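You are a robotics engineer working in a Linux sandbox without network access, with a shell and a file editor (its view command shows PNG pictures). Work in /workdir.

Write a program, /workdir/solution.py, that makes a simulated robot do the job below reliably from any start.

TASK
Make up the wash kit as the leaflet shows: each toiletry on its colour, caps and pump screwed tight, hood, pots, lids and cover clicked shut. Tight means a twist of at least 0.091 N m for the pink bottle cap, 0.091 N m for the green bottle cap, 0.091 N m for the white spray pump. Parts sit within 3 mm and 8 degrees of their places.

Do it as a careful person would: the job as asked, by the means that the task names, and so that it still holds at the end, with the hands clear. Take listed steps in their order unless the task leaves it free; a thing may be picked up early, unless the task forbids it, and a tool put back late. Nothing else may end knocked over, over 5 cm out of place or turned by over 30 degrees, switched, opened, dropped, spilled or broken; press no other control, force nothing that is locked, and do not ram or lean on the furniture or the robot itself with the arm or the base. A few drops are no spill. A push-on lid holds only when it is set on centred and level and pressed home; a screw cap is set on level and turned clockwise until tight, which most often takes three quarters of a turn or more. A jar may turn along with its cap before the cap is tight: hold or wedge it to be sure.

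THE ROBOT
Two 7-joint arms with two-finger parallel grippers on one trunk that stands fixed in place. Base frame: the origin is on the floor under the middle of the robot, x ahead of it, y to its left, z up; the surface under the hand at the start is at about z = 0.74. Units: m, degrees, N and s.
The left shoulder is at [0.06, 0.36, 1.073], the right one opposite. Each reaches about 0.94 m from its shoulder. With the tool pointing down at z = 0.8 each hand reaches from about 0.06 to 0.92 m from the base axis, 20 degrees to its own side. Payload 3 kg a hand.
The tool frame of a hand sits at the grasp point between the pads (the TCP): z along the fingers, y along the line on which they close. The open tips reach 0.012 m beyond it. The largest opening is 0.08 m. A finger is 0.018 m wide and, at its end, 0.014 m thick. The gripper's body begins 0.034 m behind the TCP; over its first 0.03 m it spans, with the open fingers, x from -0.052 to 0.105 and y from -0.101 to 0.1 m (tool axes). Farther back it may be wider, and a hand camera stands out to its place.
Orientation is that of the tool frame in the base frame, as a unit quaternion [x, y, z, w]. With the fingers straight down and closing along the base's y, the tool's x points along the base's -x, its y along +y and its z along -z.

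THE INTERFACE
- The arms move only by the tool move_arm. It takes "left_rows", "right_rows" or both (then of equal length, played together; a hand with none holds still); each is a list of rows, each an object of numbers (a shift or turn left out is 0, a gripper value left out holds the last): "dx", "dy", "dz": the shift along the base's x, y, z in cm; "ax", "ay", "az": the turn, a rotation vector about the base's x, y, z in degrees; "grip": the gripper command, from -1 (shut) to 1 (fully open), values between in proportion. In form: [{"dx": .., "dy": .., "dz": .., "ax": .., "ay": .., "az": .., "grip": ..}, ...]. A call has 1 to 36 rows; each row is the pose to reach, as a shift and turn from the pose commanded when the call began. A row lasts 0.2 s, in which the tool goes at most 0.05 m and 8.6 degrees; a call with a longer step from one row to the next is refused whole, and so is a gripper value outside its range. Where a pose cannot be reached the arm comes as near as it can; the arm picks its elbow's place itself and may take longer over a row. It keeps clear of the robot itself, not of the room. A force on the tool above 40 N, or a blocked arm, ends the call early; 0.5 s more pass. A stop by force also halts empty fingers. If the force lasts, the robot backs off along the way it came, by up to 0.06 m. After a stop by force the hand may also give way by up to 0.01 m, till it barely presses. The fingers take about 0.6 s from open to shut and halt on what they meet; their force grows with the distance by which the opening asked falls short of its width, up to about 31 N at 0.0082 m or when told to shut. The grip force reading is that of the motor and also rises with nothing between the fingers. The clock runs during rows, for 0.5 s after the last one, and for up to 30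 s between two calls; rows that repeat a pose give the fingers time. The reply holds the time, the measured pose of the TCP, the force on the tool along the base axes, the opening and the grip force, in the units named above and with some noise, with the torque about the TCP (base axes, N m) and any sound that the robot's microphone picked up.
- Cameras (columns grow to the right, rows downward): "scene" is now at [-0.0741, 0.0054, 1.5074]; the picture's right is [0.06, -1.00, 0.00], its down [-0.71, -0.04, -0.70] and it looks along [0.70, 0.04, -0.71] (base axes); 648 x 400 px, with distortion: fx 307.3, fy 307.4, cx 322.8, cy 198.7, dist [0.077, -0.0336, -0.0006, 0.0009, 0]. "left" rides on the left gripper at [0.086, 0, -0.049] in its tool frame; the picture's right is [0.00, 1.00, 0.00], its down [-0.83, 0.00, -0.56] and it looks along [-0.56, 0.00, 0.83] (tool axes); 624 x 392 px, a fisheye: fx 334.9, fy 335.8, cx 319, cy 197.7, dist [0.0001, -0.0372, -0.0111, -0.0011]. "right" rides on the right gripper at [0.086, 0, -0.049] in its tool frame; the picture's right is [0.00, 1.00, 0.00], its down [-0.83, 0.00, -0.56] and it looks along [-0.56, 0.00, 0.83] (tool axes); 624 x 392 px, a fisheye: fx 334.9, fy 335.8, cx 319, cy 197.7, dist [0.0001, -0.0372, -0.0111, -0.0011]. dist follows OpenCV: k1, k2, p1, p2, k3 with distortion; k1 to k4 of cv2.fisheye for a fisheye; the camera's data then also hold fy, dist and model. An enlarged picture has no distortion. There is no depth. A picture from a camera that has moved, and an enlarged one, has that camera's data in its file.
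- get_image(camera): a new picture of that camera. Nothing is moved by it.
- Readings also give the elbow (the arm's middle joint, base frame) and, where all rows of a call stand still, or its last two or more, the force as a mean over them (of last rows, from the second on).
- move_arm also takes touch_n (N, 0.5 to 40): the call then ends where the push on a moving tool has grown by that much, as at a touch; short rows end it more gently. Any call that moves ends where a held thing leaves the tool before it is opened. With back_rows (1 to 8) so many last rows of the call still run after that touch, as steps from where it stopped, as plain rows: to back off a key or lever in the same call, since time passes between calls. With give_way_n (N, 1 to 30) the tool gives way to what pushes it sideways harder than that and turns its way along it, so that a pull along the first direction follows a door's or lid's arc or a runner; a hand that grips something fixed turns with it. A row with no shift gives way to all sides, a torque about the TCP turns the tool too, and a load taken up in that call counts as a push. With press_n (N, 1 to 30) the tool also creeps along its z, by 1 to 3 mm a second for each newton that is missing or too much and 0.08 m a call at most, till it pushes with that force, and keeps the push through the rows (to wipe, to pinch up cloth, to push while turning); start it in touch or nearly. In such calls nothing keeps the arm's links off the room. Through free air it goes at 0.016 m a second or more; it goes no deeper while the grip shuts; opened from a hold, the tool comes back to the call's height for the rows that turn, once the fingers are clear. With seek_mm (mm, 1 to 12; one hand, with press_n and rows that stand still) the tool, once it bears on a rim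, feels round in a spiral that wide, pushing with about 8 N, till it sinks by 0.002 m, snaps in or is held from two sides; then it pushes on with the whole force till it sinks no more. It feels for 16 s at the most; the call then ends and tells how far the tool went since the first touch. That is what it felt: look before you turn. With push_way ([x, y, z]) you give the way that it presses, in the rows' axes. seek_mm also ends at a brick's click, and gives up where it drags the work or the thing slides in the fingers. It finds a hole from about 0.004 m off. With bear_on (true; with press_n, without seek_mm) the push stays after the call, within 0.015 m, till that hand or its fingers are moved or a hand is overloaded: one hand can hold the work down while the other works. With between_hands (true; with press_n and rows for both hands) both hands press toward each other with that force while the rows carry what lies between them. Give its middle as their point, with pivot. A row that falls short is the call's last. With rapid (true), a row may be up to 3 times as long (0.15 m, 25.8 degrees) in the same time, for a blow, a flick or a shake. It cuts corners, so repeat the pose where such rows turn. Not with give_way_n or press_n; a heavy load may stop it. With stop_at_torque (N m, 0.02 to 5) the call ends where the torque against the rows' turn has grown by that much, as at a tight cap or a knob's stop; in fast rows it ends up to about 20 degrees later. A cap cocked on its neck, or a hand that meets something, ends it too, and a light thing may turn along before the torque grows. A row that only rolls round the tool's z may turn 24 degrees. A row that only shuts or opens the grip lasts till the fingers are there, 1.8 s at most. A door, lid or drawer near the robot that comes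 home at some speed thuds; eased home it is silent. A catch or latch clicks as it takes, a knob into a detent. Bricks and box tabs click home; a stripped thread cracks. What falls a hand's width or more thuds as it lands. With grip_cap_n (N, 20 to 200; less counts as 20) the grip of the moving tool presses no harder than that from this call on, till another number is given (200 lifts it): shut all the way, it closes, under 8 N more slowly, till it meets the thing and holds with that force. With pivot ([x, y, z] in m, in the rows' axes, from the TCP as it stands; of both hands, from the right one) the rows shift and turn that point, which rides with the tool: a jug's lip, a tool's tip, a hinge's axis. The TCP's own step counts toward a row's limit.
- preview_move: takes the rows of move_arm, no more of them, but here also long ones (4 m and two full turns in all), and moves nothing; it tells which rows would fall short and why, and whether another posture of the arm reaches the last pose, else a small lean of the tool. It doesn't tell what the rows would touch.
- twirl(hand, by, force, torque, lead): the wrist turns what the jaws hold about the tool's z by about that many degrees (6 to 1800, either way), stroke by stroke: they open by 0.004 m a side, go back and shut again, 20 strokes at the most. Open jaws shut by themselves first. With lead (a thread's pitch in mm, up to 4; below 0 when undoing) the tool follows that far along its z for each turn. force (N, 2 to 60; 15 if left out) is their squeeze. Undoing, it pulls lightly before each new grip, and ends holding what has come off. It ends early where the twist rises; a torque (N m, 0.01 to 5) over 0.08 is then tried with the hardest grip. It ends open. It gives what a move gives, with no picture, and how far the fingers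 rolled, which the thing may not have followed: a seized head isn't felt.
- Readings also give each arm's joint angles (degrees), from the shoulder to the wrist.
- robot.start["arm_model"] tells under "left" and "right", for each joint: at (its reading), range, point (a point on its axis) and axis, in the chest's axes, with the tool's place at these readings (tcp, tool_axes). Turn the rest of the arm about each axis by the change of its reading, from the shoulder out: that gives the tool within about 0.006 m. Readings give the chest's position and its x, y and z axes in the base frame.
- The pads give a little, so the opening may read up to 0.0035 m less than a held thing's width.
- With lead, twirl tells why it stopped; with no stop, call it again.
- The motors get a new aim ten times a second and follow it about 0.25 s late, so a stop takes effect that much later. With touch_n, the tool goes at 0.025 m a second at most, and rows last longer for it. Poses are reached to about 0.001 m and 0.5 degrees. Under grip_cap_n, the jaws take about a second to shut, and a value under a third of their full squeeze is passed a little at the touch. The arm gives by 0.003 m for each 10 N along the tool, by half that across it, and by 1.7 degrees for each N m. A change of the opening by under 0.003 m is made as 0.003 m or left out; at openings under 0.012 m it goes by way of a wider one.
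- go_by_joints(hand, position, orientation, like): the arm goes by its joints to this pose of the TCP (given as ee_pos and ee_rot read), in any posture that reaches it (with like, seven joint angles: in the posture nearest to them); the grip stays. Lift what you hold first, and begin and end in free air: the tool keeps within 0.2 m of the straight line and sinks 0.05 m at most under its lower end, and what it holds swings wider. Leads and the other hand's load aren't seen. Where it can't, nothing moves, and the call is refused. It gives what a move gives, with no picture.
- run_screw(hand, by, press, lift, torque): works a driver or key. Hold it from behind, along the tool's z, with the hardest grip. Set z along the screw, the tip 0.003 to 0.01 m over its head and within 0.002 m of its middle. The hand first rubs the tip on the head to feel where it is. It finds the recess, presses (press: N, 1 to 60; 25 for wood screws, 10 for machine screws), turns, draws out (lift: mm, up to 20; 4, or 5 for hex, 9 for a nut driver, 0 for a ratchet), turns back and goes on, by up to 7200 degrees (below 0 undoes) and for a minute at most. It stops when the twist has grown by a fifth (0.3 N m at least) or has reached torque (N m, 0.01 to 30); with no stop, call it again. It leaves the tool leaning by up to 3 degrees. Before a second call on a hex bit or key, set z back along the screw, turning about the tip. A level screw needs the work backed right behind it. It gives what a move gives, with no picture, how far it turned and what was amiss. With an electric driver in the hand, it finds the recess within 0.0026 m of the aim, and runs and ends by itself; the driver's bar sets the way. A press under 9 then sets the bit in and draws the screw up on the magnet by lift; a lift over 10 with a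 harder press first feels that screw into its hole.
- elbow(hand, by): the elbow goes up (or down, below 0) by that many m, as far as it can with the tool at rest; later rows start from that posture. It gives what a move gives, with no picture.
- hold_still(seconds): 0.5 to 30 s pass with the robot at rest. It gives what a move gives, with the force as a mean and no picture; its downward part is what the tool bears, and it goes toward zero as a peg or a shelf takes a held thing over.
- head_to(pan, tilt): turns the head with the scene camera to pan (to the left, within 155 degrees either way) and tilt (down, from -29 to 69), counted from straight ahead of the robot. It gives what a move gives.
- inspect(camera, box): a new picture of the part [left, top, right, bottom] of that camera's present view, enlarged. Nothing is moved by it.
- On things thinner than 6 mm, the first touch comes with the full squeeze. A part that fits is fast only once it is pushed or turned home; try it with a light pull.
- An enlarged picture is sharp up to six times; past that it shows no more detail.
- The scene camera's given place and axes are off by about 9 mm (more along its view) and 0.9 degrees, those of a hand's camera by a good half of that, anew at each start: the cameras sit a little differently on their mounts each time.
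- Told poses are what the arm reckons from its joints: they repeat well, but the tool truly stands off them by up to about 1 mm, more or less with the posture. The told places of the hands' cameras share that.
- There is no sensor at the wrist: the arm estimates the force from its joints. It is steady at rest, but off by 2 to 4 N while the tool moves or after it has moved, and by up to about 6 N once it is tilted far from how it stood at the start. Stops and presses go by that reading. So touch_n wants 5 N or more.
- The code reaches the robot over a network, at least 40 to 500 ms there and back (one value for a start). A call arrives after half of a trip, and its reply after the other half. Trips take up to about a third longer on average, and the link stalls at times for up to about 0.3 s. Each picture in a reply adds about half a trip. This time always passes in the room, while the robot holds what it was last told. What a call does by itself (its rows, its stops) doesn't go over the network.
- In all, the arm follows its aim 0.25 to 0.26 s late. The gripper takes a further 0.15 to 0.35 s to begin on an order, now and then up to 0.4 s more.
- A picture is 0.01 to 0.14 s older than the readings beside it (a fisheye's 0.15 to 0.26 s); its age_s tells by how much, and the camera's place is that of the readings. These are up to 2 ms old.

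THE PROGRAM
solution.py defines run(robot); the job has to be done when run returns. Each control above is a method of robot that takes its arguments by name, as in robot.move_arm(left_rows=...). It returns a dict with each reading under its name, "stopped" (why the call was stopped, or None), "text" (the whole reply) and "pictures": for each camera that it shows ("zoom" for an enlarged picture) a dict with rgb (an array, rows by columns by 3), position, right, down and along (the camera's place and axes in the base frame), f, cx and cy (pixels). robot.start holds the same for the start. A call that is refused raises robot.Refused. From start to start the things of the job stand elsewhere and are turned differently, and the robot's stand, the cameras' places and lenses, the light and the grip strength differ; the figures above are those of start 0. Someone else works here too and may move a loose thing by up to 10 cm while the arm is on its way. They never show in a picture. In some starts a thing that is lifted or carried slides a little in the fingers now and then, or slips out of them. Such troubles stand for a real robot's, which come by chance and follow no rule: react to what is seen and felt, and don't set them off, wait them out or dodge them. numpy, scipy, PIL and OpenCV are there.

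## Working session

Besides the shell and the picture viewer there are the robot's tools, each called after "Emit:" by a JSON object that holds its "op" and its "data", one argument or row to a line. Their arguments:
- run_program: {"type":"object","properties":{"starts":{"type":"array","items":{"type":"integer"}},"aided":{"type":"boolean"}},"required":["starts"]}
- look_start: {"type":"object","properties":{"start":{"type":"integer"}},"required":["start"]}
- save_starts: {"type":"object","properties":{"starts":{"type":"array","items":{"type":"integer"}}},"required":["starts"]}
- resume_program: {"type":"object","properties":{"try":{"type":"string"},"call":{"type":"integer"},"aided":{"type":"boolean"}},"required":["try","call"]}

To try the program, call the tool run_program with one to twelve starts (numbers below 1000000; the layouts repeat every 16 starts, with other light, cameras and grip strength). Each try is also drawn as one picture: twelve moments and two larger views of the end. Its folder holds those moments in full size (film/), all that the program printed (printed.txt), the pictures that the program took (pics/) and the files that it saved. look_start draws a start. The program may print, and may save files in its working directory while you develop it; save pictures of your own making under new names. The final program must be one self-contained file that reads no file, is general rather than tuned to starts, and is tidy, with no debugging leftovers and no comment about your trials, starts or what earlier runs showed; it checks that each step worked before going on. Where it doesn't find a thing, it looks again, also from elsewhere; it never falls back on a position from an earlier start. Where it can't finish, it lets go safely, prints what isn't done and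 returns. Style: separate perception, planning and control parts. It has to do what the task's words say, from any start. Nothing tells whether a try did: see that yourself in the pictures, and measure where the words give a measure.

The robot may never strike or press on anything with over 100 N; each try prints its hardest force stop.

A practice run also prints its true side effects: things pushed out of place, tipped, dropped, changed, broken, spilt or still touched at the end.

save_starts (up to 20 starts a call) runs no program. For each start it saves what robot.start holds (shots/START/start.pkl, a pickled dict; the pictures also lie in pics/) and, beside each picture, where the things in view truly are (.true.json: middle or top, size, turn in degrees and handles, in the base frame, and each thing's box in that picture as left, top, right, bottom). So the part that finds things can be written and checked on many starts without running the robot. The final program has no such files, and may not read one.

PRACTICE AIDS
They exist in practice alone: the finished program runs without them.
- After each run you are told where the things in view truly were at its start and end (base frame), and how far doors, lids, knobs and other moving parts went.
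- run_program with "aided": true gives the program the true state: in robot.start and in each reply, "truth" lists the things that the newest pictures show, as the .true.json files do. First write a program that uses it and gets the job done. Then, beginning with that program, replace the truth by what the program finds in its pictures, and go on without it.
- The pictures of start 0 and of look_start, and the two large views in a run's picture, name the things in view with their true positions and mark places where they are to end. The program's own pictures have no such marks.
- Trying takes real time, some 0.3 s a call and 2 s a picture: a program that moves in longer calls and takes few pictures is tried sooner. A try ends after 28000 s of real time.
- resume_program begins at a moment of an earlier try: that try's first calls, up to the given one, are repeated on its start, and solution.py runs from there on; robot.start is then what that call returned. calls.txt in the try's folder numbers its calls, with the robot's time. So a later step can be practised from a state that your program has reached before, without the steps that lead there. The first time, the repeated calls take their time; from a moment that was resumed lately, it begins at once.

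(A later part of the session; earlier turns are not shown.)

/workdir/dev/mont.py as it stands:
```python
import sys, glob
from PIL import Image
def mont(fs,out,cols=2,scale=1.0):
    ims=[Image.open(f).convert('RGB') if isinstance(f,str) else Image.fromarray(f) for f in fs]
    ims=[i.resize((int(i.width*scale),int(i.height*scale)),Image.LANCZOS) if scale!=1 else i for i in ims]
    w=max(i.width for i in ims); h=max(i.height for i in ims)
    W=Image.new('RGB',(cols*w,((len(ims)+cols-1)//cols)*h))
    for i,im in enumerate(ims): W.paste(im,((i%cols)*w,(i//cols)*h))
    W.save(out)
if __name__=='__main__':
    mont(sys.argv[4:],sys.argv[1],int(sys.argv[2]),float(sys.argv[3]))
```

```bash
cd /workdir; sed -n 440,820p src/4_control.py
```

```text
            if not lost:
                return view
        raise Missing(lost[0])

    def check_fallen(self, arm, name):
        """Finds how a part lies that has fallen, and where the case is if it may have been touched."""
        if self.world.gap_to_case(name) < 40:
            self.measure(arm, "case")
        if not self.examine(arm, name):
            raise Missing(name)

    def lie_of(self, arm, name):
        """How a lid lies that has been let go above its seat."""
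        for swing in (0, 60, -60):
            view = self.view_of(arm, [name], swing, 15)
            clutter = np.vstack([self.world.cloud("cover", *self.world.stack(name)), arm.in_view()])
            sighting = Sighting(raised(self.world.seat(name), 5), 0)
            for span in (7, 3):
                sighting = fit_shape([view], SHAPES[name], sighting.pose, (5, 5, 5, 3, 3, 8), span, clutter)
            note("  lies", name, sighting.support, inverse(self.world.seat(name)) @ sighting.pose, tilt_of(sighting.pose), view=view, sighting=sighting)
            if sighting.support > SURE:
                return sighting.pose
        raise Missing(name)

    def read_label(self, arm, name, view):
        """Finds which way a bottle faces, from more sides if need be."""
        for swing in (-100, 100, 180, None):
            pose = self.world.poses[name]
            yaw = label_yaw(view, pose, np.vstack([self.world.cloud(*self.world.stack(name)), arm.in_view()]))
            note("  label", name, yaw, name=name, pose=None if yaw is None else upright(*pose[:3, 3], yaw))
            if yaw is not None:
                return self.world.put(name, upright(*pose[:3, 3], yaw))
            if swing is not None:
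                view = self.view_of(arm, [name], swing)

    def glance(self, arm, name, about=None):
        """Makes sure, from where the hand is, that a thing has not been moved."""
        if self.world.has_fallen(name):
            return
        points = apply(self.world.poses[name], SHAPES[name].corners) if about is None else rectangle(about[2], 45, 45, about)
        sighting = self.sight(arm, arm.look(surroundings(points, 10)), name, 0.7, 3)
        if sighting.edges and sighting.support < (0.3 if arm.grasp else SURE):
            raise Missing(name)

    def watch_hold(self, arm):
        """Looks at what the hand holds: how it sits when it has just been taken, and later whether it has slid."""
        grasp, shape = arm.grasp, SHAPES[arm.grasp.name]
        view = arm.look(surroundings(apply(arm.pose @ grasp.taken, shape.corners), 10))
        tool = view.told @ inverse(arm.camera.told_mount)
        fingers, pads = apply(tool, finger_points(max(arm.width, 12))), upright(*apply(tool, (0, 0, TIP / 2)), heading_of(tool))
        if grasp.first_look is None:
            clutter = np.vstack([fingers, self.world.cloud(grasp.name, "cover")])
            sighting = fit_shape([view], shape, tool @ grasp.taken, GRIPPED, 3, clutter, pads)
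            note("  in hand", grasp.name, sighting.support, apply(inverse(tool) @ sighting.pose, shape.middle) - apply(grasp.taken, shape.middle), turn_between(tool @ grasp.taken, sighting.pose), view=view, sighting=sighting)
            if sighting.support > SURE:
                grasp.taken = grasp.pose = inverse(tool) @ sighting.pose
                arm.centres.append(apply(grasp.taken, shape.middle)[1])
            grasp.first_look = inverse(tool) @ fit_shape([view], shape, tool @ grasp.taken, SLIDING, 2, fingers, pads).pose
            note(arm=arm, held=grasp.name, first=True)
            return
        still, slid = (fit_shape([view], shape, tool @ grasp.first_look, sigma, span, fingers, pads) for sigma, span in ((STILL, 0.5), (SLIDING, 7)))
        shift = apply(slid.pose, shape.middle) - apply(tool @ grasp.first_look, shape.middle)
        note(arm=arm, held=grasp.name)
        note("  carried", grasp.name, still.support, slid.support, shift, turn_between(tool @ grasp.first_look, slid.pose), view=view, sighting=slid)
        if slid.support > max(0.45, still.support + 0.15) and np.linalg.norm(shift) > 1.5 and shape not in DIVIDERS:
            note("  SLID")
            grasp.pose = inverse(tool) @ slid.pose @ inverse(grasp.first_look) @ grasp.taken


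STROKE, SCREW_TWIST, THREAD, TURN_PER_MM, ASKEW = 240, 0.2, 5.5, 130, 3.0
PUSHES = (8, 14, 19, 23, 27, 30)
NUDGES = ((0, 0), (0, 0), (1.2, 0), (-1.2, 0), (0, 1.2), (0, -1.2))


class Handler:
    """Takes, carries, fits and fastens things."""

    def __init__(self, crew, lookout):
        self.crew, self.lookout, self.world = crew, lookout, crew.world

    def transfers(self, arm, name, goal, holds, symmetry, along=(), most=1):
        obstacles = self.crew.obstacles(arm, *self.world.stack(name), *along)
        return plan_transfers(arm.reach, obstacles, self.world.poses[name], goal, symmetry, holds, most)

    def agreed(self, arm, name, goal, holds, symmetry, along):
        """The best transfer that the arm itself agrees to, if there is one."""
        for _, way in self.transfers(arm, name, goal, holds, symmetry, along, 6):
            take, put = (pose @ upright(yaw=spin) @ way.grasp for pose, spin in zip((self.world.poses[name], goal), way.spins))
            if arm.can_reach(take, put):
                note("  plan", name, arm.side, _, "take", angles_of(take), "put", angles_of(put), "at", way.grasp[:3, 3], "drop", way.hold.drop)
                return way

    def unhindered(self, name, ends, plan):
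        """What a plan comes to. Where there is none, it finds the fewest loose parts without which there would be."""
        way = plan([])
        if way:
            return way
        gaps = {part: min(offset(self.world.poses[part], end) for end in ends) for part in self.world.loose() if part != name}
        parts = sorted((part for part in gaps if gaps[part] < 260), key=gaps.get)
        if not plan(parts):
            raise Blocked(name)
        for part in parts[::-1]:
            if plan([other for other in parts if other != part]):
                parts.remove(part)
        raise Blocked(name, parts, [footprint(SHAPES[name], end) + HAND_ROOM for end in ends])

    def choose(self, arm, name, goal, holds, symmetry, along=()):
        return self.unhindered(name, (self.world.poses[name], goal), lambda parts: self.agreed(arm, name, goal, holds, symmetry, [*along, *parts]))

    def take(self, arm, name, way, mark=None):
        """Comes down on a thing and closes the fingers on it. mark: what shows where it is, if not itself."""
        def source():
            return self.world.poses[name] @ upright(yaw=way.spins[0])

        self.crew.travel(arm, raised(source() @ arm.centred(way.grasp), 25), way.hold.width + way.hold.play)
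        self.lookout.glance(arm, mark or name)
        arm.move(raised(source() @ arm.centred(way.grasp), 12), speed=100)
        self.close_on(arm, name, way, source())

    def close_on(self, arm, name, way, source):
        """Feels the last of the way to a thing, closes the fingers, and notes how it sits in them."""
        hold, grasp = way.hold, arm.centred(way.grasp)
        tool = source @ grasp
        deepest = raised(tool, -hold.grope)
        if arm.feel(deepest, speed=25, force=8) and arm.feel(deepest, force=8) and distance(arm.pose, tool) > 2.5:
            note("  met", (arm.pose - tool)[:3, 3], arm=arm)
            raise Trouble(f"the fingers met something beside the {name}")
        error = apply(inverse(tool), arm.pose[:3, 3])
        arm.grip(hold.width - hold.squeeze)
        note("  took", name, "error", error, arm.squeeze, arm=arm)
        if not hold.width - 3.5 < arm.width < hold.width + 2.5 or arm.squeeze < 4:
            arm.grip(hold.width + hold.play)
            raise Trouble(f"the fingers did not close on the {name}")
        in_hand = upright(-error[0], 0, -error[2]) @ inverse(grasp)
        arm.grasp = Grasp(name, hold, source, arm.width, in_hand, in_hand)

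    def let_go(self, arm):
        hold, arm.grasp = arm.grasp.hold, None
        arm.grip(max(hold.width + hold.release, arm.width + 4))

    def nearest_arms(self, name):
        return sorted(self.crew.arms, key=lambda arm: -arm.reach.sign * self.world.poses[name][1, 3])

    def turning(self, name, without):
        """A way to turn a fallen part towards upright, or else to lay it where that can be done: (arm, transfer, goal)."""
        world, shape, pose = self.world, SHAPES[name], self.world.poses[name]
        for direct, arm in itertools.product((True, False), self.nearest_arms(name)):
            obstacles = self.crew.obstacles(arm, name, *without)
            spots = free_spots(arm.reach, shape, world.standing(name, arm.table), world.footprints(name).values(), 5)
            seats = [world.seat(name)] if shape is PUMP else spots
            for way, goal in (plan_righting(arm.reach, obstacles, shape, pose, seats) if direct
                              else plan_laying(arm.reach, obstacles, shape, pose, spots, seats)):
                if self.crew.use(arm).can_reach(pose @ way.grasp, raised(goal, way.hold.drop) @ way.grasp):
                    note("  righting" if direct else "  laying", name, arm.side, "take", angles_of(pose @ way.grasp), "put", angles_of(goal @ way.grasp), "tilts", tilt_of(pose), tilt_of(goal), way.grasp[:3, 3], goal, way.hold.drop)
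                    return arm, way, goal

    def turn_over(self, name):
        """Brings a fallen part a step nearer to standing. The pump cannot stand, so it goes into its bottle."""
        if SHAPES[name] is PUMP:
            self.lookout.measure(self.crew.busy, FITTINGS[name].base)
        arm, way, goal = self.unhindered(name, [self.world.poses[name]], lambda parts: self.turning(name, parts))
        entry, rest = (FITTINGS[name].entry, FITTINGS[name].rest) if SHAPES[name] is PUMP and tilt_of(goal) < 1 else (0, 2)
        self.relay(self.crew.use(arm), name, way, goal, entry, rest)

    def relay(self, arm, name, way, goal, entry=0.0, rest=2.0):
        """Takes a part that lies anyhow and puts it down in another pose."""
        self.take(arm, name, way)
        self.carry(arm, goal, entry + way.hold.drop)
        self.lower(arm, goal, max(entry, way.hold.drop), rest, way.hold.drop)
        self.let_go(arm)
        self.world.poses[name], self.world.bases[name] = goal, FALLEN

    def lift_out(self, name):
        """Lifts a part that the fingers cannot get round out into the open, if enough of it stands out. Tells whether it did."""
        world, shape, pose = self.world, SHAPES[name], self.world.poses[name]
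        for arm in self.nearest_arms(name):
            spots = free_spots(arm.reach, shape, pose, world.footprints(name).values())
            for way, goal in itertools.islice(plan_lifting(arm.reach, self.crew.obstacles(arm, name), shape, pose, spots), 12):
                if self.crew.use(arm).can_reach(pose @ way.grasp, raised(goal, way.hold.drop) @ way.grasp):
                    note("  lifting", name, arm.side, "take", angles_of(pose @ way.grasp), "put", angles_of(goal @ way.grasp), tilt_of(pose), way.grasp[:3, 3], goal, way.hold.width, way.hold.grope, way.hold.drop)
                    self.relay(arm, name, way, goal)
                    return True

    def passing(self, name, without):
        """A way to pass a divider that lies flat from hand to hand and to stand it up: (giver, pinch, meeting, taker, transfer, goal)."""
        shape, pose, use = SHAPES[name], self.world.poses[name], self.crew.use
        for giver, taker in itertools.permutations(self.nearest_arms(name)):
            obstacles = self.crew.obstacles(taker, name, *without)
            spots = free_spots(taker.reach, shape, upright(*MEETING[:2], taker.table, 90), self.world.footprints(name, *without).values())
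            for pinch, meeting, way in plan_handover(giver.reach, taker.reach, obstacles, shape, pose):
                goal = next(setting_down(taker.reach, obstacles, spots, way, meeting @ way.grasp), None)
                if (goal is not None and use(giver).can_reach(pose @ pinch.grasp, meeting @ pinch.grasp)
                        and use(taker).can_reach(meeting @ way.grasp, goal @ way.grasp)):
                    note("  passing", giver.side, "pinch", angles_of(pose @ pinch.grasp), angles_of(meeting @ pinch.grasp), pinch.grasp[:3, 3],
                         "taker", angles_of(meeting @ way.grasp), way.grasp[:3, 3], goal)
                    return giver, pinch, meeting, taker, way, goal

    def hand_over(self, name):
        """Picks up a divider that lies flat by its edges, takes it by its faces with the other hand, and stands it on the table."""
        giver, pinch, meeting, taker, way, goal = self.unhindered(name, [self.world.poses[name]], lambda parts: self.passing(name, parts))
        self.take(self.crew.use(giver), name, pinch)
        self.crew.travel(giver, meeting @ inverse(giver.grasp.pose))
        held = giver.pose @ giver.grasp.pose
        far, near = (held @ upright(z=back) @ taker.centred(way.grasp) for back in (200, 20))
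        try:
            self.crew.fly(taker, far)
            taker.move(far, near, speed=60, opening=way.hold.width + way.hold.play + 6)
            self.close_on(taker, name, way, held)
            self.let_go(giver)
            taker.grasp.source, self.crew.busy = goal, taker
        finally:
            empty = giver if self.crew.busy is taker else taker
            empty.move(empty.aim @ upright(z=-150), speed=60)
            self.crew.park(empty)
        self.put_back(taker)

    def draw_clear(self, name):
        """Draws a part out into the open with the fingertips, unless it would take the case along."""
        world, pose = self.world, self.world.poses[name]
        sunk = world.gap_to_case(name) < -30 and apply(pose, SHAPES[name].middle)[2] < world.poses["case"][2, 3] + RIM
        for arm in [] if sunk else self.nearest_arms(name):
            for start, end in plan_drawing(arm.reach, self.crew.obstacles(arm, name), SHAPES[name], pose, world.footprints(name).values()):
                if self.crew.use(arm).can_reach(start, end):
                    self.crew.travel(arm, raised(start, 18), 0)
                    arm.feel(raised(start, -12), force=5)
                    depth = arm.pose[2, 3] - start[2, 3] - 2.5
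                    note("  drawing", name, angles_of(start), (end - start)[:2, 3], depth, arm=arm)
                    arm.move(raised(start, depth), raised(end, depth), speed=25)
                    note("  drawn", arm=arm)
                    arm.move(raised(end, 10), speed=25)
                    world.poses[name], world.bases[name] = end @ inverse(start) @ pose, FALLEN
                    return self.lookout.look_over(arm, start, end)
        raise Trouble(f"there is no way to get at the {name}")

    def drag(self, arm, name, goal, holds, along=()):
        """Slides a thing over the table."""
        self.take(arm, name, self.choose(arm, name, goal, holds, 360, along))
        tool = goal @ inverse(arm.grasp.pose)
        arm.move(raised(tool, arm.aim[2, 3] - tool[2, 3]), speed=50)
        self.let_go(arm)

    def shift(self, arm, name, step, spin):
        """Lifts a packed stack by one of its parts, just off the floor, and sets it down moved and turned by so much."""
        def goal():
            return upright(*step) @ self.world.poses[name] @ upright(yaw=spin)

        holds = [replace(hold, turns=hold.turns if SHAPES[name].period else ANY_TURN) for hold in HOLDS[SHAPES[name]]]
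        self.take(arm, name, self.choose(arm, name, goal(), holds, 360))
        tool = goal() @ inverse(arm.grasp.pose)
        arm.move(raised(arm.aim, 2), raised(tool, 2), speed=60)
        arm.settle(raised(tool, 2), 0.45, 0)
        arm.feel(raised(tool, -0.5))
        note("  shifted", (arm.pose - tool)[:3, 3], arm=arm)
        self.world.put(name, goal())
        self.let_go(arm)

    def carry(self, arm, goal, entry):
        """Brings what has just been taken over a pose."""
        self.lookout.watch_hold(arm)
        self.crew.travel(arm, raised(goal, entry + 20) @ inverse(arm.grasp.pose))
        self.lookout.watch_hold(arm)

    def lower(self, arm, goal, entry, rest=0.0, drop=0.0):
        """Lowers what is held to a pose. Where it lands on an edge, it tries again a little to each side."""
        arm.clicked = False
        for nudge in NUDGES:
            aimed = upright(*nudge) @ goal
            tool = aimed @ inverse(arm.grasp.pose)
            path = [pose @ inverse(arm.grasp.pose) for pose in way_in(SHAPES[arm.grasp.name], aimed, entry)]
            arm.move(path[0], speed=80)
            arm.settle(path[0])
            note("  over", (arm.pose - path[0])[:3, 3], turn_between(path[0], arm.pose))
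            arm.feel(*path[1:], raised(tool, drop or -3))
            note("  lowered", (arm.pose - tool)[:3, 3], turn_between(tool, arm.pose), arm=arm)
            if arm.pose[2, 3] - tool[2, 3] > max(rest, drop) + 1.5:
                arm.feel(raised(tool, drop)) if drop else arm.bear([tool] * 6, 9)
                note("  urged", (arm.pose - tool)[:3, 3], arm=arm)
            if arm.pose[2, 3] - tool[2, 3] < max(rest, drop) + 2:
                return tool
            arm.move(raised(arm.pose, 4), speed=40)
        raise Trouble(f"the {arm.grasp.name} does not go in")

    def push(self, arm, tool, forces):
        """Pushes down ever harder, until something clicks."""
        for force in forces:
            if not arm.clicked:
                arm.bear([tool] * 6, force)
                note("  pressed", force, (arm.pose - tool)[:3, 3], arm=arm)
        arm.ease(tool)

    def rub(self, arm, start, end, radius):
        """Draws a lid that lies askew along under a light push, and then round in a spiral, so that it drops into place."""
        arm.bear([start] * 2 + arm.reach.between(start, end, np.linspace(0, 1, 8)), 5)
        if arm.pose[2, 3] - end[2, 3] > 1:
            circles = [radius * min(1, 3 * s, 6 - 6 * s) * turn("z", 900 * s)[:2, 0] for s in np.linspace(0, 1, 34)]
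            arm.bear([upright(*shift) @ end for shift in circles] + [end] * 2, 5)
        note("  rubbed", (arm.pose - end)[:3, 3], arm=arm)

    def press_home(self, arm, name, lying, forces):
        """Presses on the top of a part with the fingertips. Tells whether it clicked."""
        seat, top, arm.clicked = self.world.seat(name), upright(z=SHAPES[name].height), False
        askew = wrap(yaw_of(lying) - yaw_of(seat), SHAPES[name].period) if SHAPES[name].period else 0
        start, opening = upright(*(lying @ top)[:3, 3], yaw_of(seat) + askew), 22 * name.endswith(" pot")
        for tool in plan_push(arm.reach, self.crew.obstacles(arm, *self.world.stack(name)), (seat @ top)[:3, 3], opening):
            if arm.can_reach(tool):
                note("  push", angles_of(tool))
                home = arm.centred(tool)
                tool = start @ inverse(seat @ top) @ home
                self.crew.travel(arm, raised(tool, 18), opening)
                arm.feel(raised(tool, home[2, 3] - tool[2, 3] - 2))
                note("  touched", (arm.pose - home)[:3, 3], arm=arm)
                for radius in (0, 2.5, 4):
                    if radius:
                        self.rub(arm, tool, home, radius)
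                        tool = home
                    if arm.pose[2, 3] - home[2, 3] < ASKEW:
                        self.push(arm, tool, forces)
                    if arm.clicked or arm.pose[2, 3] - home[2, 3] < (0.5 if forces is PUSHES else 1.5):
                        return arm.clicked
                arm.ease(tool)
                raise Trouble(f"the {name} does not go home")
        raise Trouble(f"there is no way to press the {name}")

    def screw(self, arm, goal, turned=0.0):
        """Turns what is held clockwise under a push that keeps the bottle still, until the twist rises twice running."""
        height = inverse(arm.grasp.taken)[2, 3]
        axis = apply(arm.grasp.taken, (0, 0, height))

        def tool(heading):
            return make_pose(goal[:3, 3] + (0, 0, height), attitude(heading)) @ upright(*-axis)

        middle = arm.reach.bearing(goal[:3, 3]) - 45 * arm.reach.sign
        heading, stops = arm.reach.unwound(arm.pose)[0], 0
        straight = arm.grasp.pose is arm.grasp.taken
        while stops < (2 if turned > 620 else 4) and turned < 1200:
            if heading < middle - STROKE / 2 + 30 or not straight:
                arm.ease(tool(heading) if straight else arm.pose)
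                arm.grip(arm.grasp.hold.width + 9)
                level = raised(tool(heading), max(0, THREAD - turned / TURN_PER_MM))
                arm.move(level)
                heading, straight = middle + STROKE / 2, True
                arm.move(raised(tool(heading), level[2, 3] - tool(heading)[2, 3]))
                arm.grip(0)
            push = 20 if turned < 900 else 30
            arm.bear([tool(heading)] * 4, push)
            arm.bear([tool(h) for h in np.arange(heading - 7, middle - STROKE / 2, -7)], push, stop_at_torque=SCREW_TWIST)
            advance = heading - arm.reach.unwound(arm.pose)[0]
            stops = bool(arm.stopped) * (1 + stops * (advance < 25))
            heading, turned = heading - advance, turned + advance
            note("  turned", turned, stops, (arm.pose - tool(heading))[:3, 3], arm=arm)
        above = arm.pose[2, 3] - tool(heading)[2, 3]
        arm.ease(tool(heading))
        if above > 2.5:
            raise Trouble(f"the {arm.grasp.name} does not screw down")

    def put_back(self, arm):
        """Returns what the hand holds to where it was taken from, unless it is in the kit already."""
        if self.world.is_packed(arm.grasp.name):
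            arm.ease(arm.pose)
            return self.let_go(arm)
        tool = arm.grasp.source @ inverse(arm.grasp.pose)
        if offset(arm.pose, tool) > 8:
            over = raised(tool, 80 if SHAPES[arm.grasp.name] is PUMP else 35)
            self.crew.travel(arm, over, doubt=30)
            arm.settle(over)
        arm.feel(raised(tool, -2), speed=20)
        if SHAPES[arm.grasp.name] in DIVIDERS:
            arm.bear([tool] * 6, 10)
            arm.ease(tool)
        if self.world.has_fallen(arm.grasp.name):
            self.world.poses[arm.grasp.name] = arm.grasp.source
        self.let_go(arm)
```

```bash
cd /workdir; cat src/5_job.py; sed -n 1,80p runs/056_start111/log.txt | cut -c1-170
```

```text
# ======================================================================================
# The job
# ======================================================================================

class Job:
    def __init__(self, robot):
        self.world = World()
        self.crew = Crew(robot, self.world)
        self.lookout = Lookout(self.crew)
        self.handler = Handler(self.crew, self.lookout)
        self.rack_home, self.fastened, self.done, self.amiss, self.shifting = None, set(), [], {}, set()

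    def persist(self, action, *arguments, attempts=8):
        """Does something; after trouble it frees the hand, finds what has gone astray, and tries again."""
        last = None
        for _ in range(attempts):
            try:
                if last:
                    self.recover(last)
                return action(*arguments)
            except Trouble as trouble:
                note("TROUBLE", trouble, arm=self.crew.busy)
                last = trouble
        raise last

    def recover(self, trouble):
        world, arm, name = self.world, self.crew.busy, getattr(trouble, "name", None)
        if arm.grasp and isinstance(trouble, Missing) and name == arm.grasp.name:
            fallen = raised(arm.pose @ arm.grasp.pose, arm.table - (arm.pose @ arm.grasp.pose)[2, 3])
            self.handler.let_go(arm)
            if world.is_packed(name):
                return
            world.poses[name] = fallen
        elif arm.grasp:
            self.handler.put_back(arm)
        if isinstance(trouble, Missing):
            self.lookout.search("case" if name in self.done else name)
        elif isinstance(trouble, Blocked):
            self.make_way(name, trouble.parts, trouble.room)

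    def make_way(self, name, parts, room):
        """Moves the parts that hinder the taking of one, or else that one itself. The cover is the last to be moved."""
        world, awkward = self.world, "cover" in parts or not parts
        low = world.has_fallen(name) or name in world.loose() and SHAPES[name].height < 30
        if awkward and name in set(world.loose()) - self.shifting:
            return self.clear_away(name, [])
        if parts and not (awkward and world.has_fallen(name)):
            try:
                for part in parts:
                    self.clear_away(part, room)
                return
            except Trouble:
                if self.crew.busy.grasp or not low:
                    raise
        if low and not self.handler.lift_out(name):
            if world.is_askew_on_seat(name):
                self.handler.press_home(self.crew.busy, name, world.poses[name], PUSHES[:1])
            else:
                self.handler.draw_clear(name)

    def clear_away(self, name, keep_free):
        """Sets a part aside, unless that is what has led here."""
        if name not in self.shifting:
            self.shifting.add(name)
            try:
                self.persist(self.set_aside, name, keep_free, attempts=4)
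            finally:
                self.shifting.remove(name)

    def set_aside(self, name, keep_free):
        """Moves a loose part to a free spot in easy reach."""
        world, shape = self.world, SHAPES[name]
        self.stand_up(name)
        self.lookout.look_over(self.crew.arm_for(world.poses[name][1, 3]), world.poses[name], world.poses[name])
        arm = self.crew.arm_for(world.poses[name][1, 3])
        self.lookout.measure(arm, name)
        spots = free_spots(arm.reach, shape, world.standing(name, arm.table), [*world.footprints(name).values(), *keep_free])
        spots = [spot for spot in spots if offset(spot, world.poses[name]) > 20]
        if not spots:
            raise Trouble(f"there is no free spot for the {name}")
        goal = next((spot for spot in spots if self.handler.transfers(arm, name, spot, table_holds(shape), shape.symmetry)), spots[0])
        way = self.handler.choose(arm, name, goal, table_holds(shape), shape.symmetry)
        note("set aside", name, world.poses[name], goal)
        self.handler.take(arm, name, way)
        goal = goal @ upright(yaw=way.spins[1])
        self.handler.carry(arm, goal, 0)
        self.handler.lower(arm, goal, 0)
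        self.handler.let_go(arm)
        world.poses[name], world.bases[name] = goal, None

    def stand_up(self, name):
        """Sets a part that has fallen over on its foot again."""
        for _ in range(6):
            if self.world.has_fallen(name):
                self.lookout.check_fallen(self.crew.arm_for(self.world.poses[name][1, 3]), name)
            if not self.world.is_lying(name):
                return
            self.handler.hand_over(name) if SHAPES[name] in DIVIDERS else self.handler.turn_over(name)
        raise Trouble(f"the {name} does not stay upright")

    def arrange(self):
        """Brings the case, and the long divider on its rack, within easy reach."""
        world, left = self.world, self.crew.left
        self.rack_home = world.poses["rack"]
        drawn = rack_goal(left.reach, self.rack_home, Obstacles(world.scenery, left.table))
        prints = world.footprints("case")
        loose = {name: prints[name] for name in world.loose() if name != "cover"}
        fixed = [prints["cover"], prints["stand"], prints["rack"]]
        goal = case_goal([arm.reach for arm in self.crew.arms], world.poses["case"], fixed, loose.values(), footprint(RACK, drawn))
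        sweeps = [footprint(CASE, world.poses["case"], goal), footprint(RACK, self.rack_home, drawn)]
        note("arrange: case", world.poses["case"], "->", goal, "rack pull", offset(drawn, self.rack_home))
        for name, print_ in loose.items():
            if min(floor_gap(print_, sweep) for sweep in sweeps) < 8:
                self.clear_away(name, sweeps)
        if goal is not world.poses["case"]:
            self.persist(self.move_case, goal)
        self.persist(self.move_rack, drawn)

    def move_case(self, goal):
        arm = self.crew.use(self.crew.left)
        self.lookout.measure(arm, "case")
        self.handler.drag(arm, "case", goal, WALL_HOLDS)
        self.world.put("case", goal)

    def move_rack(self, goal):
        """Draws the rack along by the divider that is nearest."""
        world = self.world
        if offset(goal, world.poses["rack"]) > 1:
            arm = self.crew.use(self.crew.left)
            nearest = min(world.riders("rack"), key=lambda name: apply(inverse(goal), world.poses[name][:3, 3])[1])
            self.lookout.measure(arm, nearest)
            end = goal @ inverse(world.poses["rack"]) @ world.poses[nearest]
            self.handler.drag(arm, nearest, end, RACK_HOLDS, world.riders("rack"))
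            world.put("rack", goal)

    def pick_arm(self, name):
        """The arm that takes a part to its seat most easily."""
        def effort(arm):
            ways = self.handler.transfers(arm, name, self.world.aim(name), HOLDS[SHAPES[name]], SHAPES[name].symmetry)
            return ways[0][0] + (arm is not self.crew.busy) if ways else 1000 - arm.reach.sign * self.world.poses[name][1, 3]

        return self.crew.use(min(self.crew.arms, key=effort))

    def mount(self, name):
        """Finds a part and what marks its seat, takes it there and fastens it."""
        world, handler, fitting, shape = self.world, self.handler, FITTINGS[name], SHAPES[name]
        mark = fitting.mark or fitting.base
        self.lookout.look_over(self.pick_arm(name), world.poses[name], world.seat(name))
        arm = self.pick_arm(name)
        self.lookout.measure(arm, mark)
        view = self.lookout.measure(arm, name)
        if world.is_lying(name):
            raise Trouble(f"the {name} has fallen over")
        if "bottle" in name:
            self.lookout.read_label(arm, name, view)
        way = handler.choose(arm, name, world.aim(name), HOLDS[shape], shape.symmetry)
        handler.take(arm, name, way)
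        handler.carry(arm, world.aim(name) @ upright(yaw=way.spins[1]), fitting.entry)
        self.lookout.glance(arm, mark, world.seat(name)[:3, 3] if mark == "case" else None)
        goal = world.aim(name) @ upright(yaw=way.spins[1])
        try:
            tool = handler.lower(arm, goal, fitting.entry, fitting.rest, way.hold.drop)
        except Trouble as trouble:
            if not way.hold.drop or not isinstance(trouble, Missing) and not fitting.fastening:
                raise
        world.poses[name], world.bases[name] = world.seat(name), fitting.base
        if fitting.fastening == "screw":
            handler.screw(arm, goal)
        elif fitting.fastening and not way.hold.drop:
            handler.push(arm, tool, PUSHES if fitting.fastening == "click" else PUSHES[:1])
        handler.let_go(arm)
        if arm.clicked or fitting.fastening not in ("click", "press"):
            self.fastened.add(name)

    def screw_down(self, name):
        """Screws tight a part that has been let go on its bottle."""
        world, arm, fitting = self.world, self.crew.use(self.crew.right), FITTINGS[name]
        self.lookout.measure(arm, fitting.base)
        sighting = self.lookout.examine(arm, name)
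        if not (sighting and world.is_packed(name)):
            raise Missing(name)
        above = np.clip(sighting.pose[2, 3] - world.seat(name)[2, 3], 0, THREAD)
        world.poses[name] = raised(world.seat(name), above)
        self.handler.take(arm, name, self.handler.choose(arm, name, world.seat(name), HOLDS[SHAPES[name]], 0), fitting.base)
        world.poses[name] = world.seat(name)
        self.handler.screw(arm, world.seat(name), (THREAD - above) * TURN_PER_MM)
        self.handler.let_go(arm)

    def press_down(self, name):
        """Presses home a part that has been let go on its seat."""
        arm, fitting = self.crew.busy, FITTINGS[name]
        clicks = fitting.fastening in ("click", "press")
        self.lookout.measure(arm, fitting.mark or name)
        lying = self.lookout.lie_of(arm, name) if fitting.mark else self.world.seat(name)
        clicked = self.handler.press_home(arm, name, lying, PUSHES if clicks else PUSHES[:1])
        self.amiss[name] = clicks and not clicked

    def true_up(self, name):
        """Looks whether a part is on its place, and moves it there with its stack if it is not."""
        world, arm, handle = self.world, self.crew.busy, FITTINGS[name].handle
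        foot = world.foot(name)
        for tries_left in range(3)[::-1]:
            view = self.lookout.measure(arm, name, "case")
            if "bottle" in foot and handle:
                self.lookout.read_label(arm, foot, view)
            pose, symmetry = world.poses[foot], SHAPES[foot].symmetry
            wanted = world.seat(foot) @ (ROOM_FOR_SOAP_LID if name == "purple pot" else np.eye(4))
            askew = wrap(yaw_of(pose) - yaw_of(wanted), symmetry) if symmetry else 0.0
            note("  CHECK", name, (inverse(wanted) @ pose)[:2, 3], askew)
            self.amiss[foot] = name != "purple pot" and (offset(pose, wanted) > 3 or abs(askew) > 8)
            if not (handle and tries_left) or offset(pose, wanted) < (0.8 if name == "purple pot" else 1.3) and abs(askew) < 3.5:
                break
            self.handler.shift(arm, handle, (wanted - pose)[:2, 3], -askew)

    def check_slots(self, name):
        """Makes sure that both ends of a divider are down in their slots."""
        self.lookout.measure(self.crew.busy, "case")
        if not self.lookout.examine(self.crew.busy, name):
            raise Missing(name)
        if not self.world.is_packed(name):
            raise Trouble(f"the {name} is not in its slots")

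    def pack(self, name):
        """Puts a part in its place. The rack goes back while there is still a divider to draw it by."""
        if self.world.riders("rack") == [name] and offset(self.world.poses["rack"], self.rack_home) > 10:
            self.move_rack(self.rack_home)
        self.stand_up(name)
        if not self.world.is_packed(name):
            self.mount(name)
        if SHAPES[name] in DIVIDERS:
            self.check_slots(name)
        else:
            if FITTINGS[name].rest and name not in self.fastened:
                self.screw_down(name) if FITTINGS[name].fastening == "screw" else self.press_down(name)
                self.fastened.add(name)
            self.true_up(name)
        self.done.append(name)

    def pack_all(self, names):
        """Packs the parts of a step of the leaflet. One that cannot be had yet is tried again after the others."""
        waiting = []
        for name in names:
            try:
                self.persist(self.pack, name)
            except Trouble:
                if self.crew.busy.grasp or name == names[-1] and not waiting:
                    raise
                waiting.append(name)
        for name in waiting:
            self.persist(self.pack, name)

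    def review(self):
        """Looks over the tall parts, which the cover has to pass."""
        for name in ("pink cap", "green cap", "hood", "tube"):
            self.persist(self.true_up, name)

    def steps(self):
        packing = [(self.pack_all, names) for names in LEAFLET]
        return [(self.lookout.survey,), (self.arrange,), *packing[:-1], (self.review,), packing[-1]]

    def withdraw(self):
        """Frees the hand that worked last, and takes it clear."""
        arm = self.crew.busy
        if arm.grasp:
            self.handler.put_back(arm)
        arm.move(raised(arm.aim, 60), speed=100)
        self.crew.park(arm)


def run(robot):
    job = Job(robot)
    for steps in (job.steps(), [(job.withdraw,)]):
        try:
            for step, *arguments in steps:
                step(*arguments)
        except Exception as trouble:
            print(f"Stopped: {trouble}.")
    left = [name for name in FITTINGS if name not in job.done or job.amiss.get(name)]
    print(f"Not done: {', '.join(left)}." if left else "The wash kit is made up.")
#27 calibrated right 10 (693.7 12.9 740.0 y-96.5) 3.97 [3.2 1.6 0.2] 1.00
#27 calibrated right 10 (693.7 12.9 740.0 y-96.5) 0.53 [3.2 1.6 0.2] 1.00
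#54 calibrated left 10 (691.6 13.5 739.3 y-96.6) 3.00 [0.4 -0.1 0.5] 1.01
#54 calibrated left 10 (691.6 13.5 739.3 y-96.6) 0.88 [0.5 -0.2 0.4] 1.01
#54     option 0.85 1.06 (807.1 -294.4 739.9 y-86.4) 0.01 [None]
#54   identified cover (807.1 -294.4 739.9 y-86.4) 0.85 None
#54     option 0.83 0.91 (706.7 164.7 739.5 y-90.0) 0.01 [None]
#54   identified pink bottle (706.7 164.7 739.5 y-90.0) 0.83 None ERR [-0.3 -0.3] -23
#54     option 0.86 0.94 (663.7 244.6 739.5 y-90.0) 0.01 [None]
#54   identified green bottle (663.7 244.6 739.5 y-90.0) 0.86 None ERR [-1.3 -0.4] 3
#54     option 0.80 0.88 (656.2 320.4 739.5 y-90.0) 0.00 [None]
#54   identified blue bottle (656.2 320.4 739.5 y-90.0) 0.80 None ERR [-0.8 -0.6] -8
#54     option 0.75 0.75 (851.7 311.9 739.6 y-95.9) 0.00 ['rack']
#54     option 0.61 0.61 (851.6 311.8 739.6 y84.0) 0.00 ['rack']
#54   identified rack (851.7 311.9 739.6 y-95.9) 0.75 None
#54     option 0.82 0.82 (568.1 393.0 739.6 y-76.0) 0.00 [None]
#54   identified tube (568.1 393.0 739.6 y-76.0) 0.82 None ERR [0.1 0.0] -0
#54     option 0.94 1.14 (552.8 29.3 739.6 y-90.0) 0.00 [None]
#54   identified orange pot (552.8 29.3 739.6 y-90.0) 0.94 None ERR [1.8 -0.7] 
#54     option 0.91 1.13 (726.3 436.5 739.5 y-90.0) 0.00 [None]
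#54   identified purple pot (726.3 436.5 739.5 y-90.0) 0.91 None
#54     option 0.87 0.87 (579.2 -360.2 739.5 y-90.0) 0.00 [None]
#54   identified pot lid (579.2 -360.2 739.5 y-90.0) 0.87 None
#54     option 0.87 1.12 (602.5 205.4 739.6 y-83.3) 0.00 [None]
#54   identified soap holder (602.5 205.4 739.6 y-83.3) 0.87 None ERR [-0.5 -0.6] -0
#54     option 0.96 0.96 (859.0 -129.4 739.8 y-108.3) 0.00 [None]
#54   identified soap lid (859.0 -129.4 739.8 y-108.3) 0.96 None
#54     option 0.87 0.87 (556.5 333.4 739.7 y-108.2) 0.00 [None]
#54   identified soap (556.5 333.4 739.7 y-108.2) 0.87 None ERR [-0.5 0.4] -0
#54     option 0.89 0.89 (661.8 -181.3 739.6 y-90.0) 0.00 [None]
#54   identified pink cap (661.8 -181.3 739.6 y-90.0) 0.89 None ERR [2.8 -0.3] 
#54     option 0.92 0.92 (585.8 -205.5 739.6 y-90.0) 0.00 [None]
#54   identified green cap (585.8 -205.5 739.6 y-90.0) 0.92 None ERR [1.8 -0.5] 
#54     option 0.84 0.84 (574.3 -275.5 739.6 y-90.0) 0.00 [None]
#54   identified hood (574.3 -275.5 739.6 y-90.0) 0.84 None
#56   search stand
#56     option 0.65 0.65 (735.0 35.4 739.3 y90.5) 0.00 ['stand']
#56   identified stand (735.0 35.4 739.3 y90.5) 0.65 None
#59 touched left 738.99 739.30 (580.0 110.0 757.3 y0.0)
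#59 calibrated left 10 (691.7 13.5 739.0 y-96.6) 1.39 [0.5 -0.3 0.7] 1.01
#59 calibrated left 10 (691.7 13.5 739.0 y-96.6) 0.85 [0.5 -0.4 0.7] 1.01
#63 touched right 740.00 740.00 (550.0 -110.0 758.0 y0.0)
#63 calibrated right 10 (693.7 12.9 740.0 y-96.5) 0.98 [3.2 1.6 0.2] 1.00
#63 calibrated right 10 (693.7 12.9 740.0 y-96.5) 0.53 [3.2 1.6 0.2] 1.00
== step 0 done; resume ck01 at call 63; t 149 cpu 30
#63 arrange: case (691.6 13.5 739.3 y-96.6) -> (691.6 13.5 739.3 y-96.6) rack pull 50.00
#66   saw second short divider (810.9 315.9 747.4 y-95.8) 0.99 moved [-2.8 0.5 0.4] 0.03 ERR [-1.1 -0.1] 0
#67   plan second short divider left 0.46 take [-95.8 -0.0 0.0] put [-95.8 -0.0 0.0] at [0.0 0.0 21.0] drop 0.00
#68   plan second short divider left 0.46 take [-95.8 -0.0 0.0] put [-95.8 -0.0 0.0] at [0.0 0.0 21.0] drop 0.00
#69   plan second short divider left 0.46 take [-95.8 -0.0 0.0] put [-95.8 -0.0 0.0] at [0.0 0.0 21.0] drop 0.00
#70   plan second short divider left 0.46 take [-95.8 -0.0 0.0] put [-95.8 -0.0 0.0] at [0.0 0.0 21.0] drop 0.00
#71   plan second short divider left 0.46 take [-95.8 -0.0 0.0] put [-95.8 -0.0 0.0] at [0.0 0.0 21.0] drop 0.00
#72   plan second short divider left 0.46 take [-95.8 -0.0 0.0] put [-95.8 -0.0 0.0] at [0.0 0.0 21.0] drop 0.00
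#73   plan second short divider left 0.46 take [-95.8 -0.0 0.0] put [-95.8 -0.0 0.0] at [0.0 0.0 21.0] drop 0.00
#73 TROUBLE there is no way to take the second short divider | w0.0 f[1.1 -0.8 -1.1] 
#75   look over
#75     still green bottle 0.78
#75     still blue bottle 0.69
#75     still soap holder 0.87
#75     still tube 0.62
#75     still soap 0.86
#75     still purple pot 0.86
#77   saw blue bottle (657.1 320.7 738.9 y-90.0) 0.82 moved [0.9 0.3 -0.1] 0.00 ERR [0.1 -0.3] -8
#78   plan blue bottle left 0.02 take [0.0 -0.0 0.0] put [0.0 -0.0 0.0] at [0.0 0.0 76.5] drop 0
#78 set aside blue bottle (657.1 320.7 738.9 y-90.0) (630.0 330.0 739.0 y-90.0)
#80   saw blue bottle (657.0 320.7 739.0 y-90.0) 0.84 moved [-0.1 -0.0 -0.0] -0.00 ERR [0.0 -0.3] -8
#83   took blue bottle error [-0.3 0.5 0.2] 33.10 j[-2 33  5] m[514 -49  33   0] | w18.9 f[1.0 -1.1 -0.8] 
#84   in hand blue bottle 0.85 [-0.7 -0.1 -0.2] [-0.0 -0.0 -0.0]
      true move blue spray bottle [657.0 321.0 778.0] -> [630.0 330.0 797.0] tilt 0 yaw -82.0
#86   carried blue bottle 0.86 0.86 [0.1 -0.0 0.0] [-0.1 -0.2 -0.0]
      true move blue spray bottle [630.0 330.0 797.0] -> [630.0 330.0 780.0] tilt 0 yaw -82.0
#87   over [-0.1 -0.1 -0.3] [-0.0 0.2 -0.1]
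#88   lowered [0.1 -0.2 0.0] [-0.0 0.2 -0.1] | w18.9 f[0.1 -0.3 -0.1] touch
#91   saw second short divider (811.2 315.8 747.3 y-95.9) 0.97 moved [0.2 -0.1 0.3] -0.06 ERR [-0.8 -0.2] 0
#92   plan second short divider left 0.46 take [-95.9 -0.0 0.0] put [-95.9 -0.0 0.0] at [0.0 0.0 21.0] drop 0.00
      POSTURE #93 left [-8.0 59.0 17.0 70.0 -19.0 53.0 -84.0] elbow [372.1 381.0 1166.9]
#94   saw second short divider (811.5 316.1 747.0 y-95.7) 0.99 moved [0.3 0.3 -0.0] 0.19 ERR [-0.5 0.1] 0
#97   took second short divider error [0.2 -0.1 -0.4] 36.90 j[-19  52 -84] m[671  48  50   0] | w3.6 f[1.2 -0.8 0.3] 
      true move long divider [891.0 308.0 757.0] -> [842.0 313.0 757.0] tilt 0 yaw -96.0
      POSTURE #98 left [-11.0 53.0 17.0 87.0 -20.0 43.0 -82.0] elbow [358.0 395.0 1201.1]
```

```bash
cd /workdir; cat dev/ck.py dev/sheet.py dev/devrun.py mk.sh; ls runs/056_start111/pics | head -40; grep -n "nozzle\|pump" runs/056_start111/printed.txt | head
```

```text
import sys, glob, pickle, json
sys.path.insert(0,'/workdir/dev')
src=''.join(open(f).read() for f in sorted(glob.glob('/workdir/src/[0-9]*.py')))+open('/workdir/dev/devrun.py').read()
open('/tmp/sol_dev.py','w').write(src); sys.path.insert(0,'/tmp')
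from sol_dev import *
from mont import mont
from PIL import Image
def loadjob(path): return Loader(open(path,'rb')).load()[0]
def load(f):
    f=f.replace('.png','')
    p=json.load(open(f+'.json')); p={k:(np.array(v) if isinstance(v,list) else v) for k,v in p.items()}; p['rgb']=np.array(Image.open(f+'.png').convert('RGB')); return p
def draw(view,sight,im=None):
    im=view.picture['rgb'].copy() if im is None else im
    if sight is not None and sight.edges is not None:
        e=sight.edges; m=abs(e.misfit(view,sight.pose))<max(.4,1.6/view.scale(sight.pose[:3,3]))
        for q,ok,s in zip(view.project(apply(sight.pose,e.points)),m,e.strength): cv2.circle(im,tuple(np.rint(q).astype(int)),2,(0,255,255) if ok and s>.5 else (255,0,0),-1)
    return im
import re, os
def pic(run, call):
    calls=[int(l.split()[0]) for l in open(run+'/calls.txt') if l.strip().endswith('inspect')]
    fs=sorted(glob.glob(run+'/pics/*_zoom.json'),key=lambda f:int(os.path.basename(f).split('_')[0]))
    return load(fs[calls[len(calls)-len(fs):].index(call)].replace('.json',''))
def saws(run, name):
    out=[]; side='left'
    for l in open(run+'/log.txt'):
        m=re.match(r'#(\d+) +saw (.*?) \((\S+) (\S+) (\S+) y(\S+)\) (\S+)',l)
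        if m and name in m[2]: out.append((int(m[1]),m[2],upright(*map(float,m.groups()[2:6])),float(m[7])))
    return out
"""sheet.py RUN FROM TO [cols] [size] -> /tmp/sheet.png"""
import sys,glob,os,cv2,numpy as np
run,a,b=sys.argv[1],int(sys.argv[2]),int(sys.argv[3]); cols=int(sys.argv[4]) if len(sys.argv)>4 else 6; size=int(sys.argv[5]) if len(sys.argv)>5 else 310
calls=[int(l.split()[0]) for l in open(run+'/calls.txt') if l.strip().endswith('inspect')]
fs=sorted(glob.glob(run+'/pics/*_zoom.png'),key=lambda f:int(os.path.basename(f).split('_')[0]))
ims=[]
for c,f in zip(calls[len(calls)-len(fs):],fs):
    if a<=c<=b:
        im=cv2.resize(cv2.imread(f),(size,size),interpolation=cv2.INTER_AREA); cv2.putText(im,str(c),(4,22),0,.7,(255,0,255),2); ims.append(im)
while len(ims)%cols: ims.append(0*ims[0])
cv2.imwrite('/tmp/sheet.png',np.vstack([np.hstack(ims[k:k+cols]) for k in range(0,len(ims),cols)]))

# ---- development only
import pickle, time, traceback, os, io
np.set_printoptions(precision=2, suppress=True, linewidth=220)
TRUE = {"case": "grey wash case", "long divider": "long divider", "first short divider": "short divider", "second short divider": "short divider",
        "pink bottle": "pink travel bottle", "green bottle": "green travel bottle", "blue bottle": "blue spray bottle", "first nozzle": "white bottle nozzle",
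        "second nozzle": "white bottle nozzle", "pump": "white spray pump", "pink cap": "pink bottle cap", "green cap": "green bottle cap", "hood": "blue spray hood",
        "orange pot": "orange cream pot", "soap holder": "yellow soap holder", "tube": "small black tube", "soap": "small soap cake", "purple pot": "purple cream pot"}
class Counting:
    def __init__(self, robot, n): self.r, self.n, self.start, self.Refused, self.truth, self.t, self.all = robot, n, robot.start, robot.Refused, [], 0, {}
    def __getattr__(self, name):
        f = getattr(self.r, name)
        def call(**kw):
            self.n += 1
            r = f(**kw)
            self.t = r.get('time_s', self.t)
            if r.get('truth'):
                self.truth = r['truth']
                for t in self.truth:
                    if t['name'] in ('short divider', 'white bottle nozzle'): continue
                    c = 1000 * np.array(t['centre']); old = self.all.get(t['name'])
                    if old is not None and np.linalg.norm(c - old) > 6: log('      true move %s %s -> %s tilt %s yaw %s' % (t['name'], fmt(old), fmt(c), t.get('tilt'), t.get('yaw')))
                    self.all[t['name']] = c
            for s in ('left', 'right'):
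                if s + '_joint angles' in r:
                    j = np.array(r[s + '_joint angles']); state = (abs(j[[0, 2]]).max() > 90, r[s + '_elbow'][2] < 1.17)
                    if state != self.all.get(s, (False, False)): log('      POSTURE #%d %s %s elbow %s' % (self.n, s, fmt(np.rint(j)), fmt(1000 * np.array(r[s + '_elbow']))))
                    self.all[s] = state
            for l in r['text'].split('\n'):
                if l.startswith('heard'): log('      #%d %s' % (self.n, l))
            if r.get('stopped') and 'as much as was asked' not in r['stopped'] and 'torque grew' not in r['stopped']: log('      stopped #%d %s' % (self.n, r['stopped'][:150]))
            if name == 'preview_move' and any('fall short' in k for k in r): log('      preview #%d %s' % (self.n, ' '.join(r['text'].split())[:420]))
            return r
        return call
ROBOT = None; LOG = None
def log(line):
    global LOG
    if ROBOT is None: return print(line)
    LOG = LOG or open('log.txt', 'w'); LOG.write(line + '\n'); LOG.flush()
def fmt(v):
    if isinstance(v, np.ndarray) and v.shape == (4, 4): return '(%.1f %.1f %.1f y%.1f)' % (*v[:3, 3], yaw_of(v))
    if isinstance(v, (float, np.floating)): return '%.2f' % v
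    if isinstance(v, np.ndarray): return '[' + ' '.join('%.1f' % x for x in v.ravel()) + ']'
    return str(v)
def note(*a, arm=None, view=None, sighting=None, name=None, pose=None, held=None, first=False):
    if held:
        ts = [t for t in ROBOT.truth if t['name'] == TRUE.get(held)] if ROBOT else []
        if ts:
            t = min(ts, key=lambda t: np.linalg.norm(1000 * np.array(t['centre']) - arm.pose[:3, 3]))
            c = apply(inverse(arm.pose), 1000 * np.array(t['centre']))
            if first: arm.grasp.true0 = c
            elif hasattr(arm.grasp, 'true0') and (np.linalg.norm(c - arm.grasp.true0) > 2.2 or t.get('tilt', 0) > 2): log('      TRUE SLIDE %s %s tilt %s' % (held, fmt(c - arm.grasp.true0), t.get('tilt')))
        return
    line = '#%d ' % (ROBOT.n if ROBOT else 0) + ' '.join(fmt(v) for v in a)
    if arm:
        if 'took' in line or 'pressed 8' in line: line += ' j%s m%s' % (np.rint(arm.reply[arm.side + '_joint angles'][4:]).astype(int), np.rint(arm.reach.posture(arm.pose)).astype(int))
        line += ' | w%.1f f%s %s' % (arm.width, fmt(arm.force), 'touch' if 'as much as was asked' in str(arm.stopped) else 'twist' if 'torque grew' in str(arm.stopped) else '')
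    if pose is not None and ROBOT:
        ts = [t for t in ROBOT.truth if t['name'] == TRUE.get(name)]
        if ts:
            t = min(ts, key=lambda t: np.linalg.norm(1000 * np.array(t['centre'][:2]) - pose[:2, 3]))
            line += ' ERR %s %s' % (fmt(pose[:2, 3] - 1000 * np.array(t['centre'][:2])), '%.0f' % wrap(yaw_of(pose) - t['yaw'], SHAPES[name].symmetry) if SHAPES[name].symmetry else '')
    log(line)
    if view is not None and ROBOT:
        im = view.picture['rgb'].copy()
        if sighting is not None and sighting.edges is not None:
            e = sighting.edges; m = abs(e.misfit(view, sighting.pose)) < max(.4, 1.6 / view.scale(sighting.pose[:3, 3]))
            for q, ok, s in zip(view.project(apply(sighting.pose, e.points)), m, e.strength):
                cv2.circle(im, tuple(np.rint(q).astype(int)), 2, (0, 255, 255) if ok and s > .5 else (255, 0, 0), -1)
        cv2.putText(im, '#%d' % ROBOT.n, (5, 25), 0, .8, (255, 0, 255), 2)
        cv2.imwrite('fit%04d%s.jpg' % (ROBOT.n, 'c' if name == 'case' else ''), im[..., ::-1])
class Saver(pickle.Pickler):
    def persistent_id(self, o):
        if isinstance(o, Counting): return ('robot',)
        if isinstance(o, type) and globals().get(o.__name__) is o and o.__module__ == Job.__module__: return ('class', o.__name__)
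        if isinstance(o, np.ndarray) and o.ndim == 3 and o.dtype == np.uint8: return ('picture', o.shape)
class Loader(pickle.Unpickler):
    def persistent_load(self, p):
        return ROBOT if p[0] == 'robot' else globals()[p[1]] if p[0] == 'class' else np.zeros(p[1], np.uint8)
def save(job, k):
    with open('ck%02d.pkl' % k, 'wb') as f: Saver(f).dump((job, k, ROBOT.n))
def run(robot):
    global ROBOT
    ROBOT = Counting(robot, 0)
    if RESUME: job, first, ROBOT.n = Loader(open(RESUME, 'rb')).load()
    else: job, first = Job(ROBOT), 0
    job.__dict__.setdefault('amiss', {}); upgrade(job)
    for k, (step, *arguments) in enumerate(job.steps()):
        if first <= k <= LAST:
            t = time.process_time()
            try: step(*arguments)
            except Exception:
                log(traceback.format_exc()); print('FAILED step', k, arguments[-1:], traceback.format_exc().strip().split('\n')[-1][:150]); break
            save(job, k + 1); log('== step %d done; resume ck%02d at call %d; t %.0f cpu %.0f' % (k, k + 1, ROBOT.n, ROBOT.t, time.process_time() - t))
    if 'EXTRA' in globals(): EXTRA(job)
    elif LAST > 30:
        try: job.withdraw(); print("amiss", [n for n in job.amiss if job.amiss[n]], "left", [n for n in FITTINGS if n not in job.done])
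        except Exception: log(traceback.format_exc())
def angles_of(tool):
    return Rotation.from_matrix(tool[:3, :3] @ DOWN).as_euler("ZYX", degrees=True) * (1, -1, 1)
def upgrade(job):
    for arm in job.crew.arms:
        arm.__dict__.setdefault('joints', np.array(arm.reply[arm.side + '_joint angles'])); arm.__dict__.setdefault('first_joints', np.array([5., -20, 5, 140, 0, 60, 10]))
#!/bin/bash
# mk.sh LAST [checkpoint] [extra file]
cd /workdir; cat src/[0-9]*.py dev/devrun.py $3 > solution.py
if [ -n "$2" ]; then echo "RESUME='/workdir/$2'" >> solution.py; else echo "RESUME=None" >> solution.py; fi
echo "LAST=$1" >> solution.py; python3 -m py_compile solution.py
000_left.json
000_left.png
000_right.json
000_right.png
000_scene.json
000_scene.png
004_zoom.json
004_zoom.png
006_zoom.json
006_zoom.png
009_zoom.json
009_zoom.png
011_zoom.json
011_zoom.png
014_zoom.json
014_zoom.png
016_zoom.json
016_zoom.png
019_zoom.json
019_zoom.png
021_zoom.json
021_zoom.png
024_zoom.json
024_zoom.png
026_zoom.json
026_zoom.png
029_zoom.json
029_zoom.png
031_zoom.json
031_zoom.png
034_zoom.json
034_zoom.png
038_zoom.json
038_zoom.png
041_zoom.json
041_zoom.png
043_zoom.json
043_zoom.png
046_zoom.json
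046_zoom.png
1:FAILED step 5 [('first nozzle', 'second nozzle', 'pump')] <run_path>.Trouble: there is no place to look from
2:amiss [] left ['first nozzle', 'second nozzle', 'pump', 'pink cap', 'green cap', 'hood', 'soap holder', 'orange pot', 'tube', 'soap', 'purple pot', 'soap lid', 'pot lid', 'cover']
```

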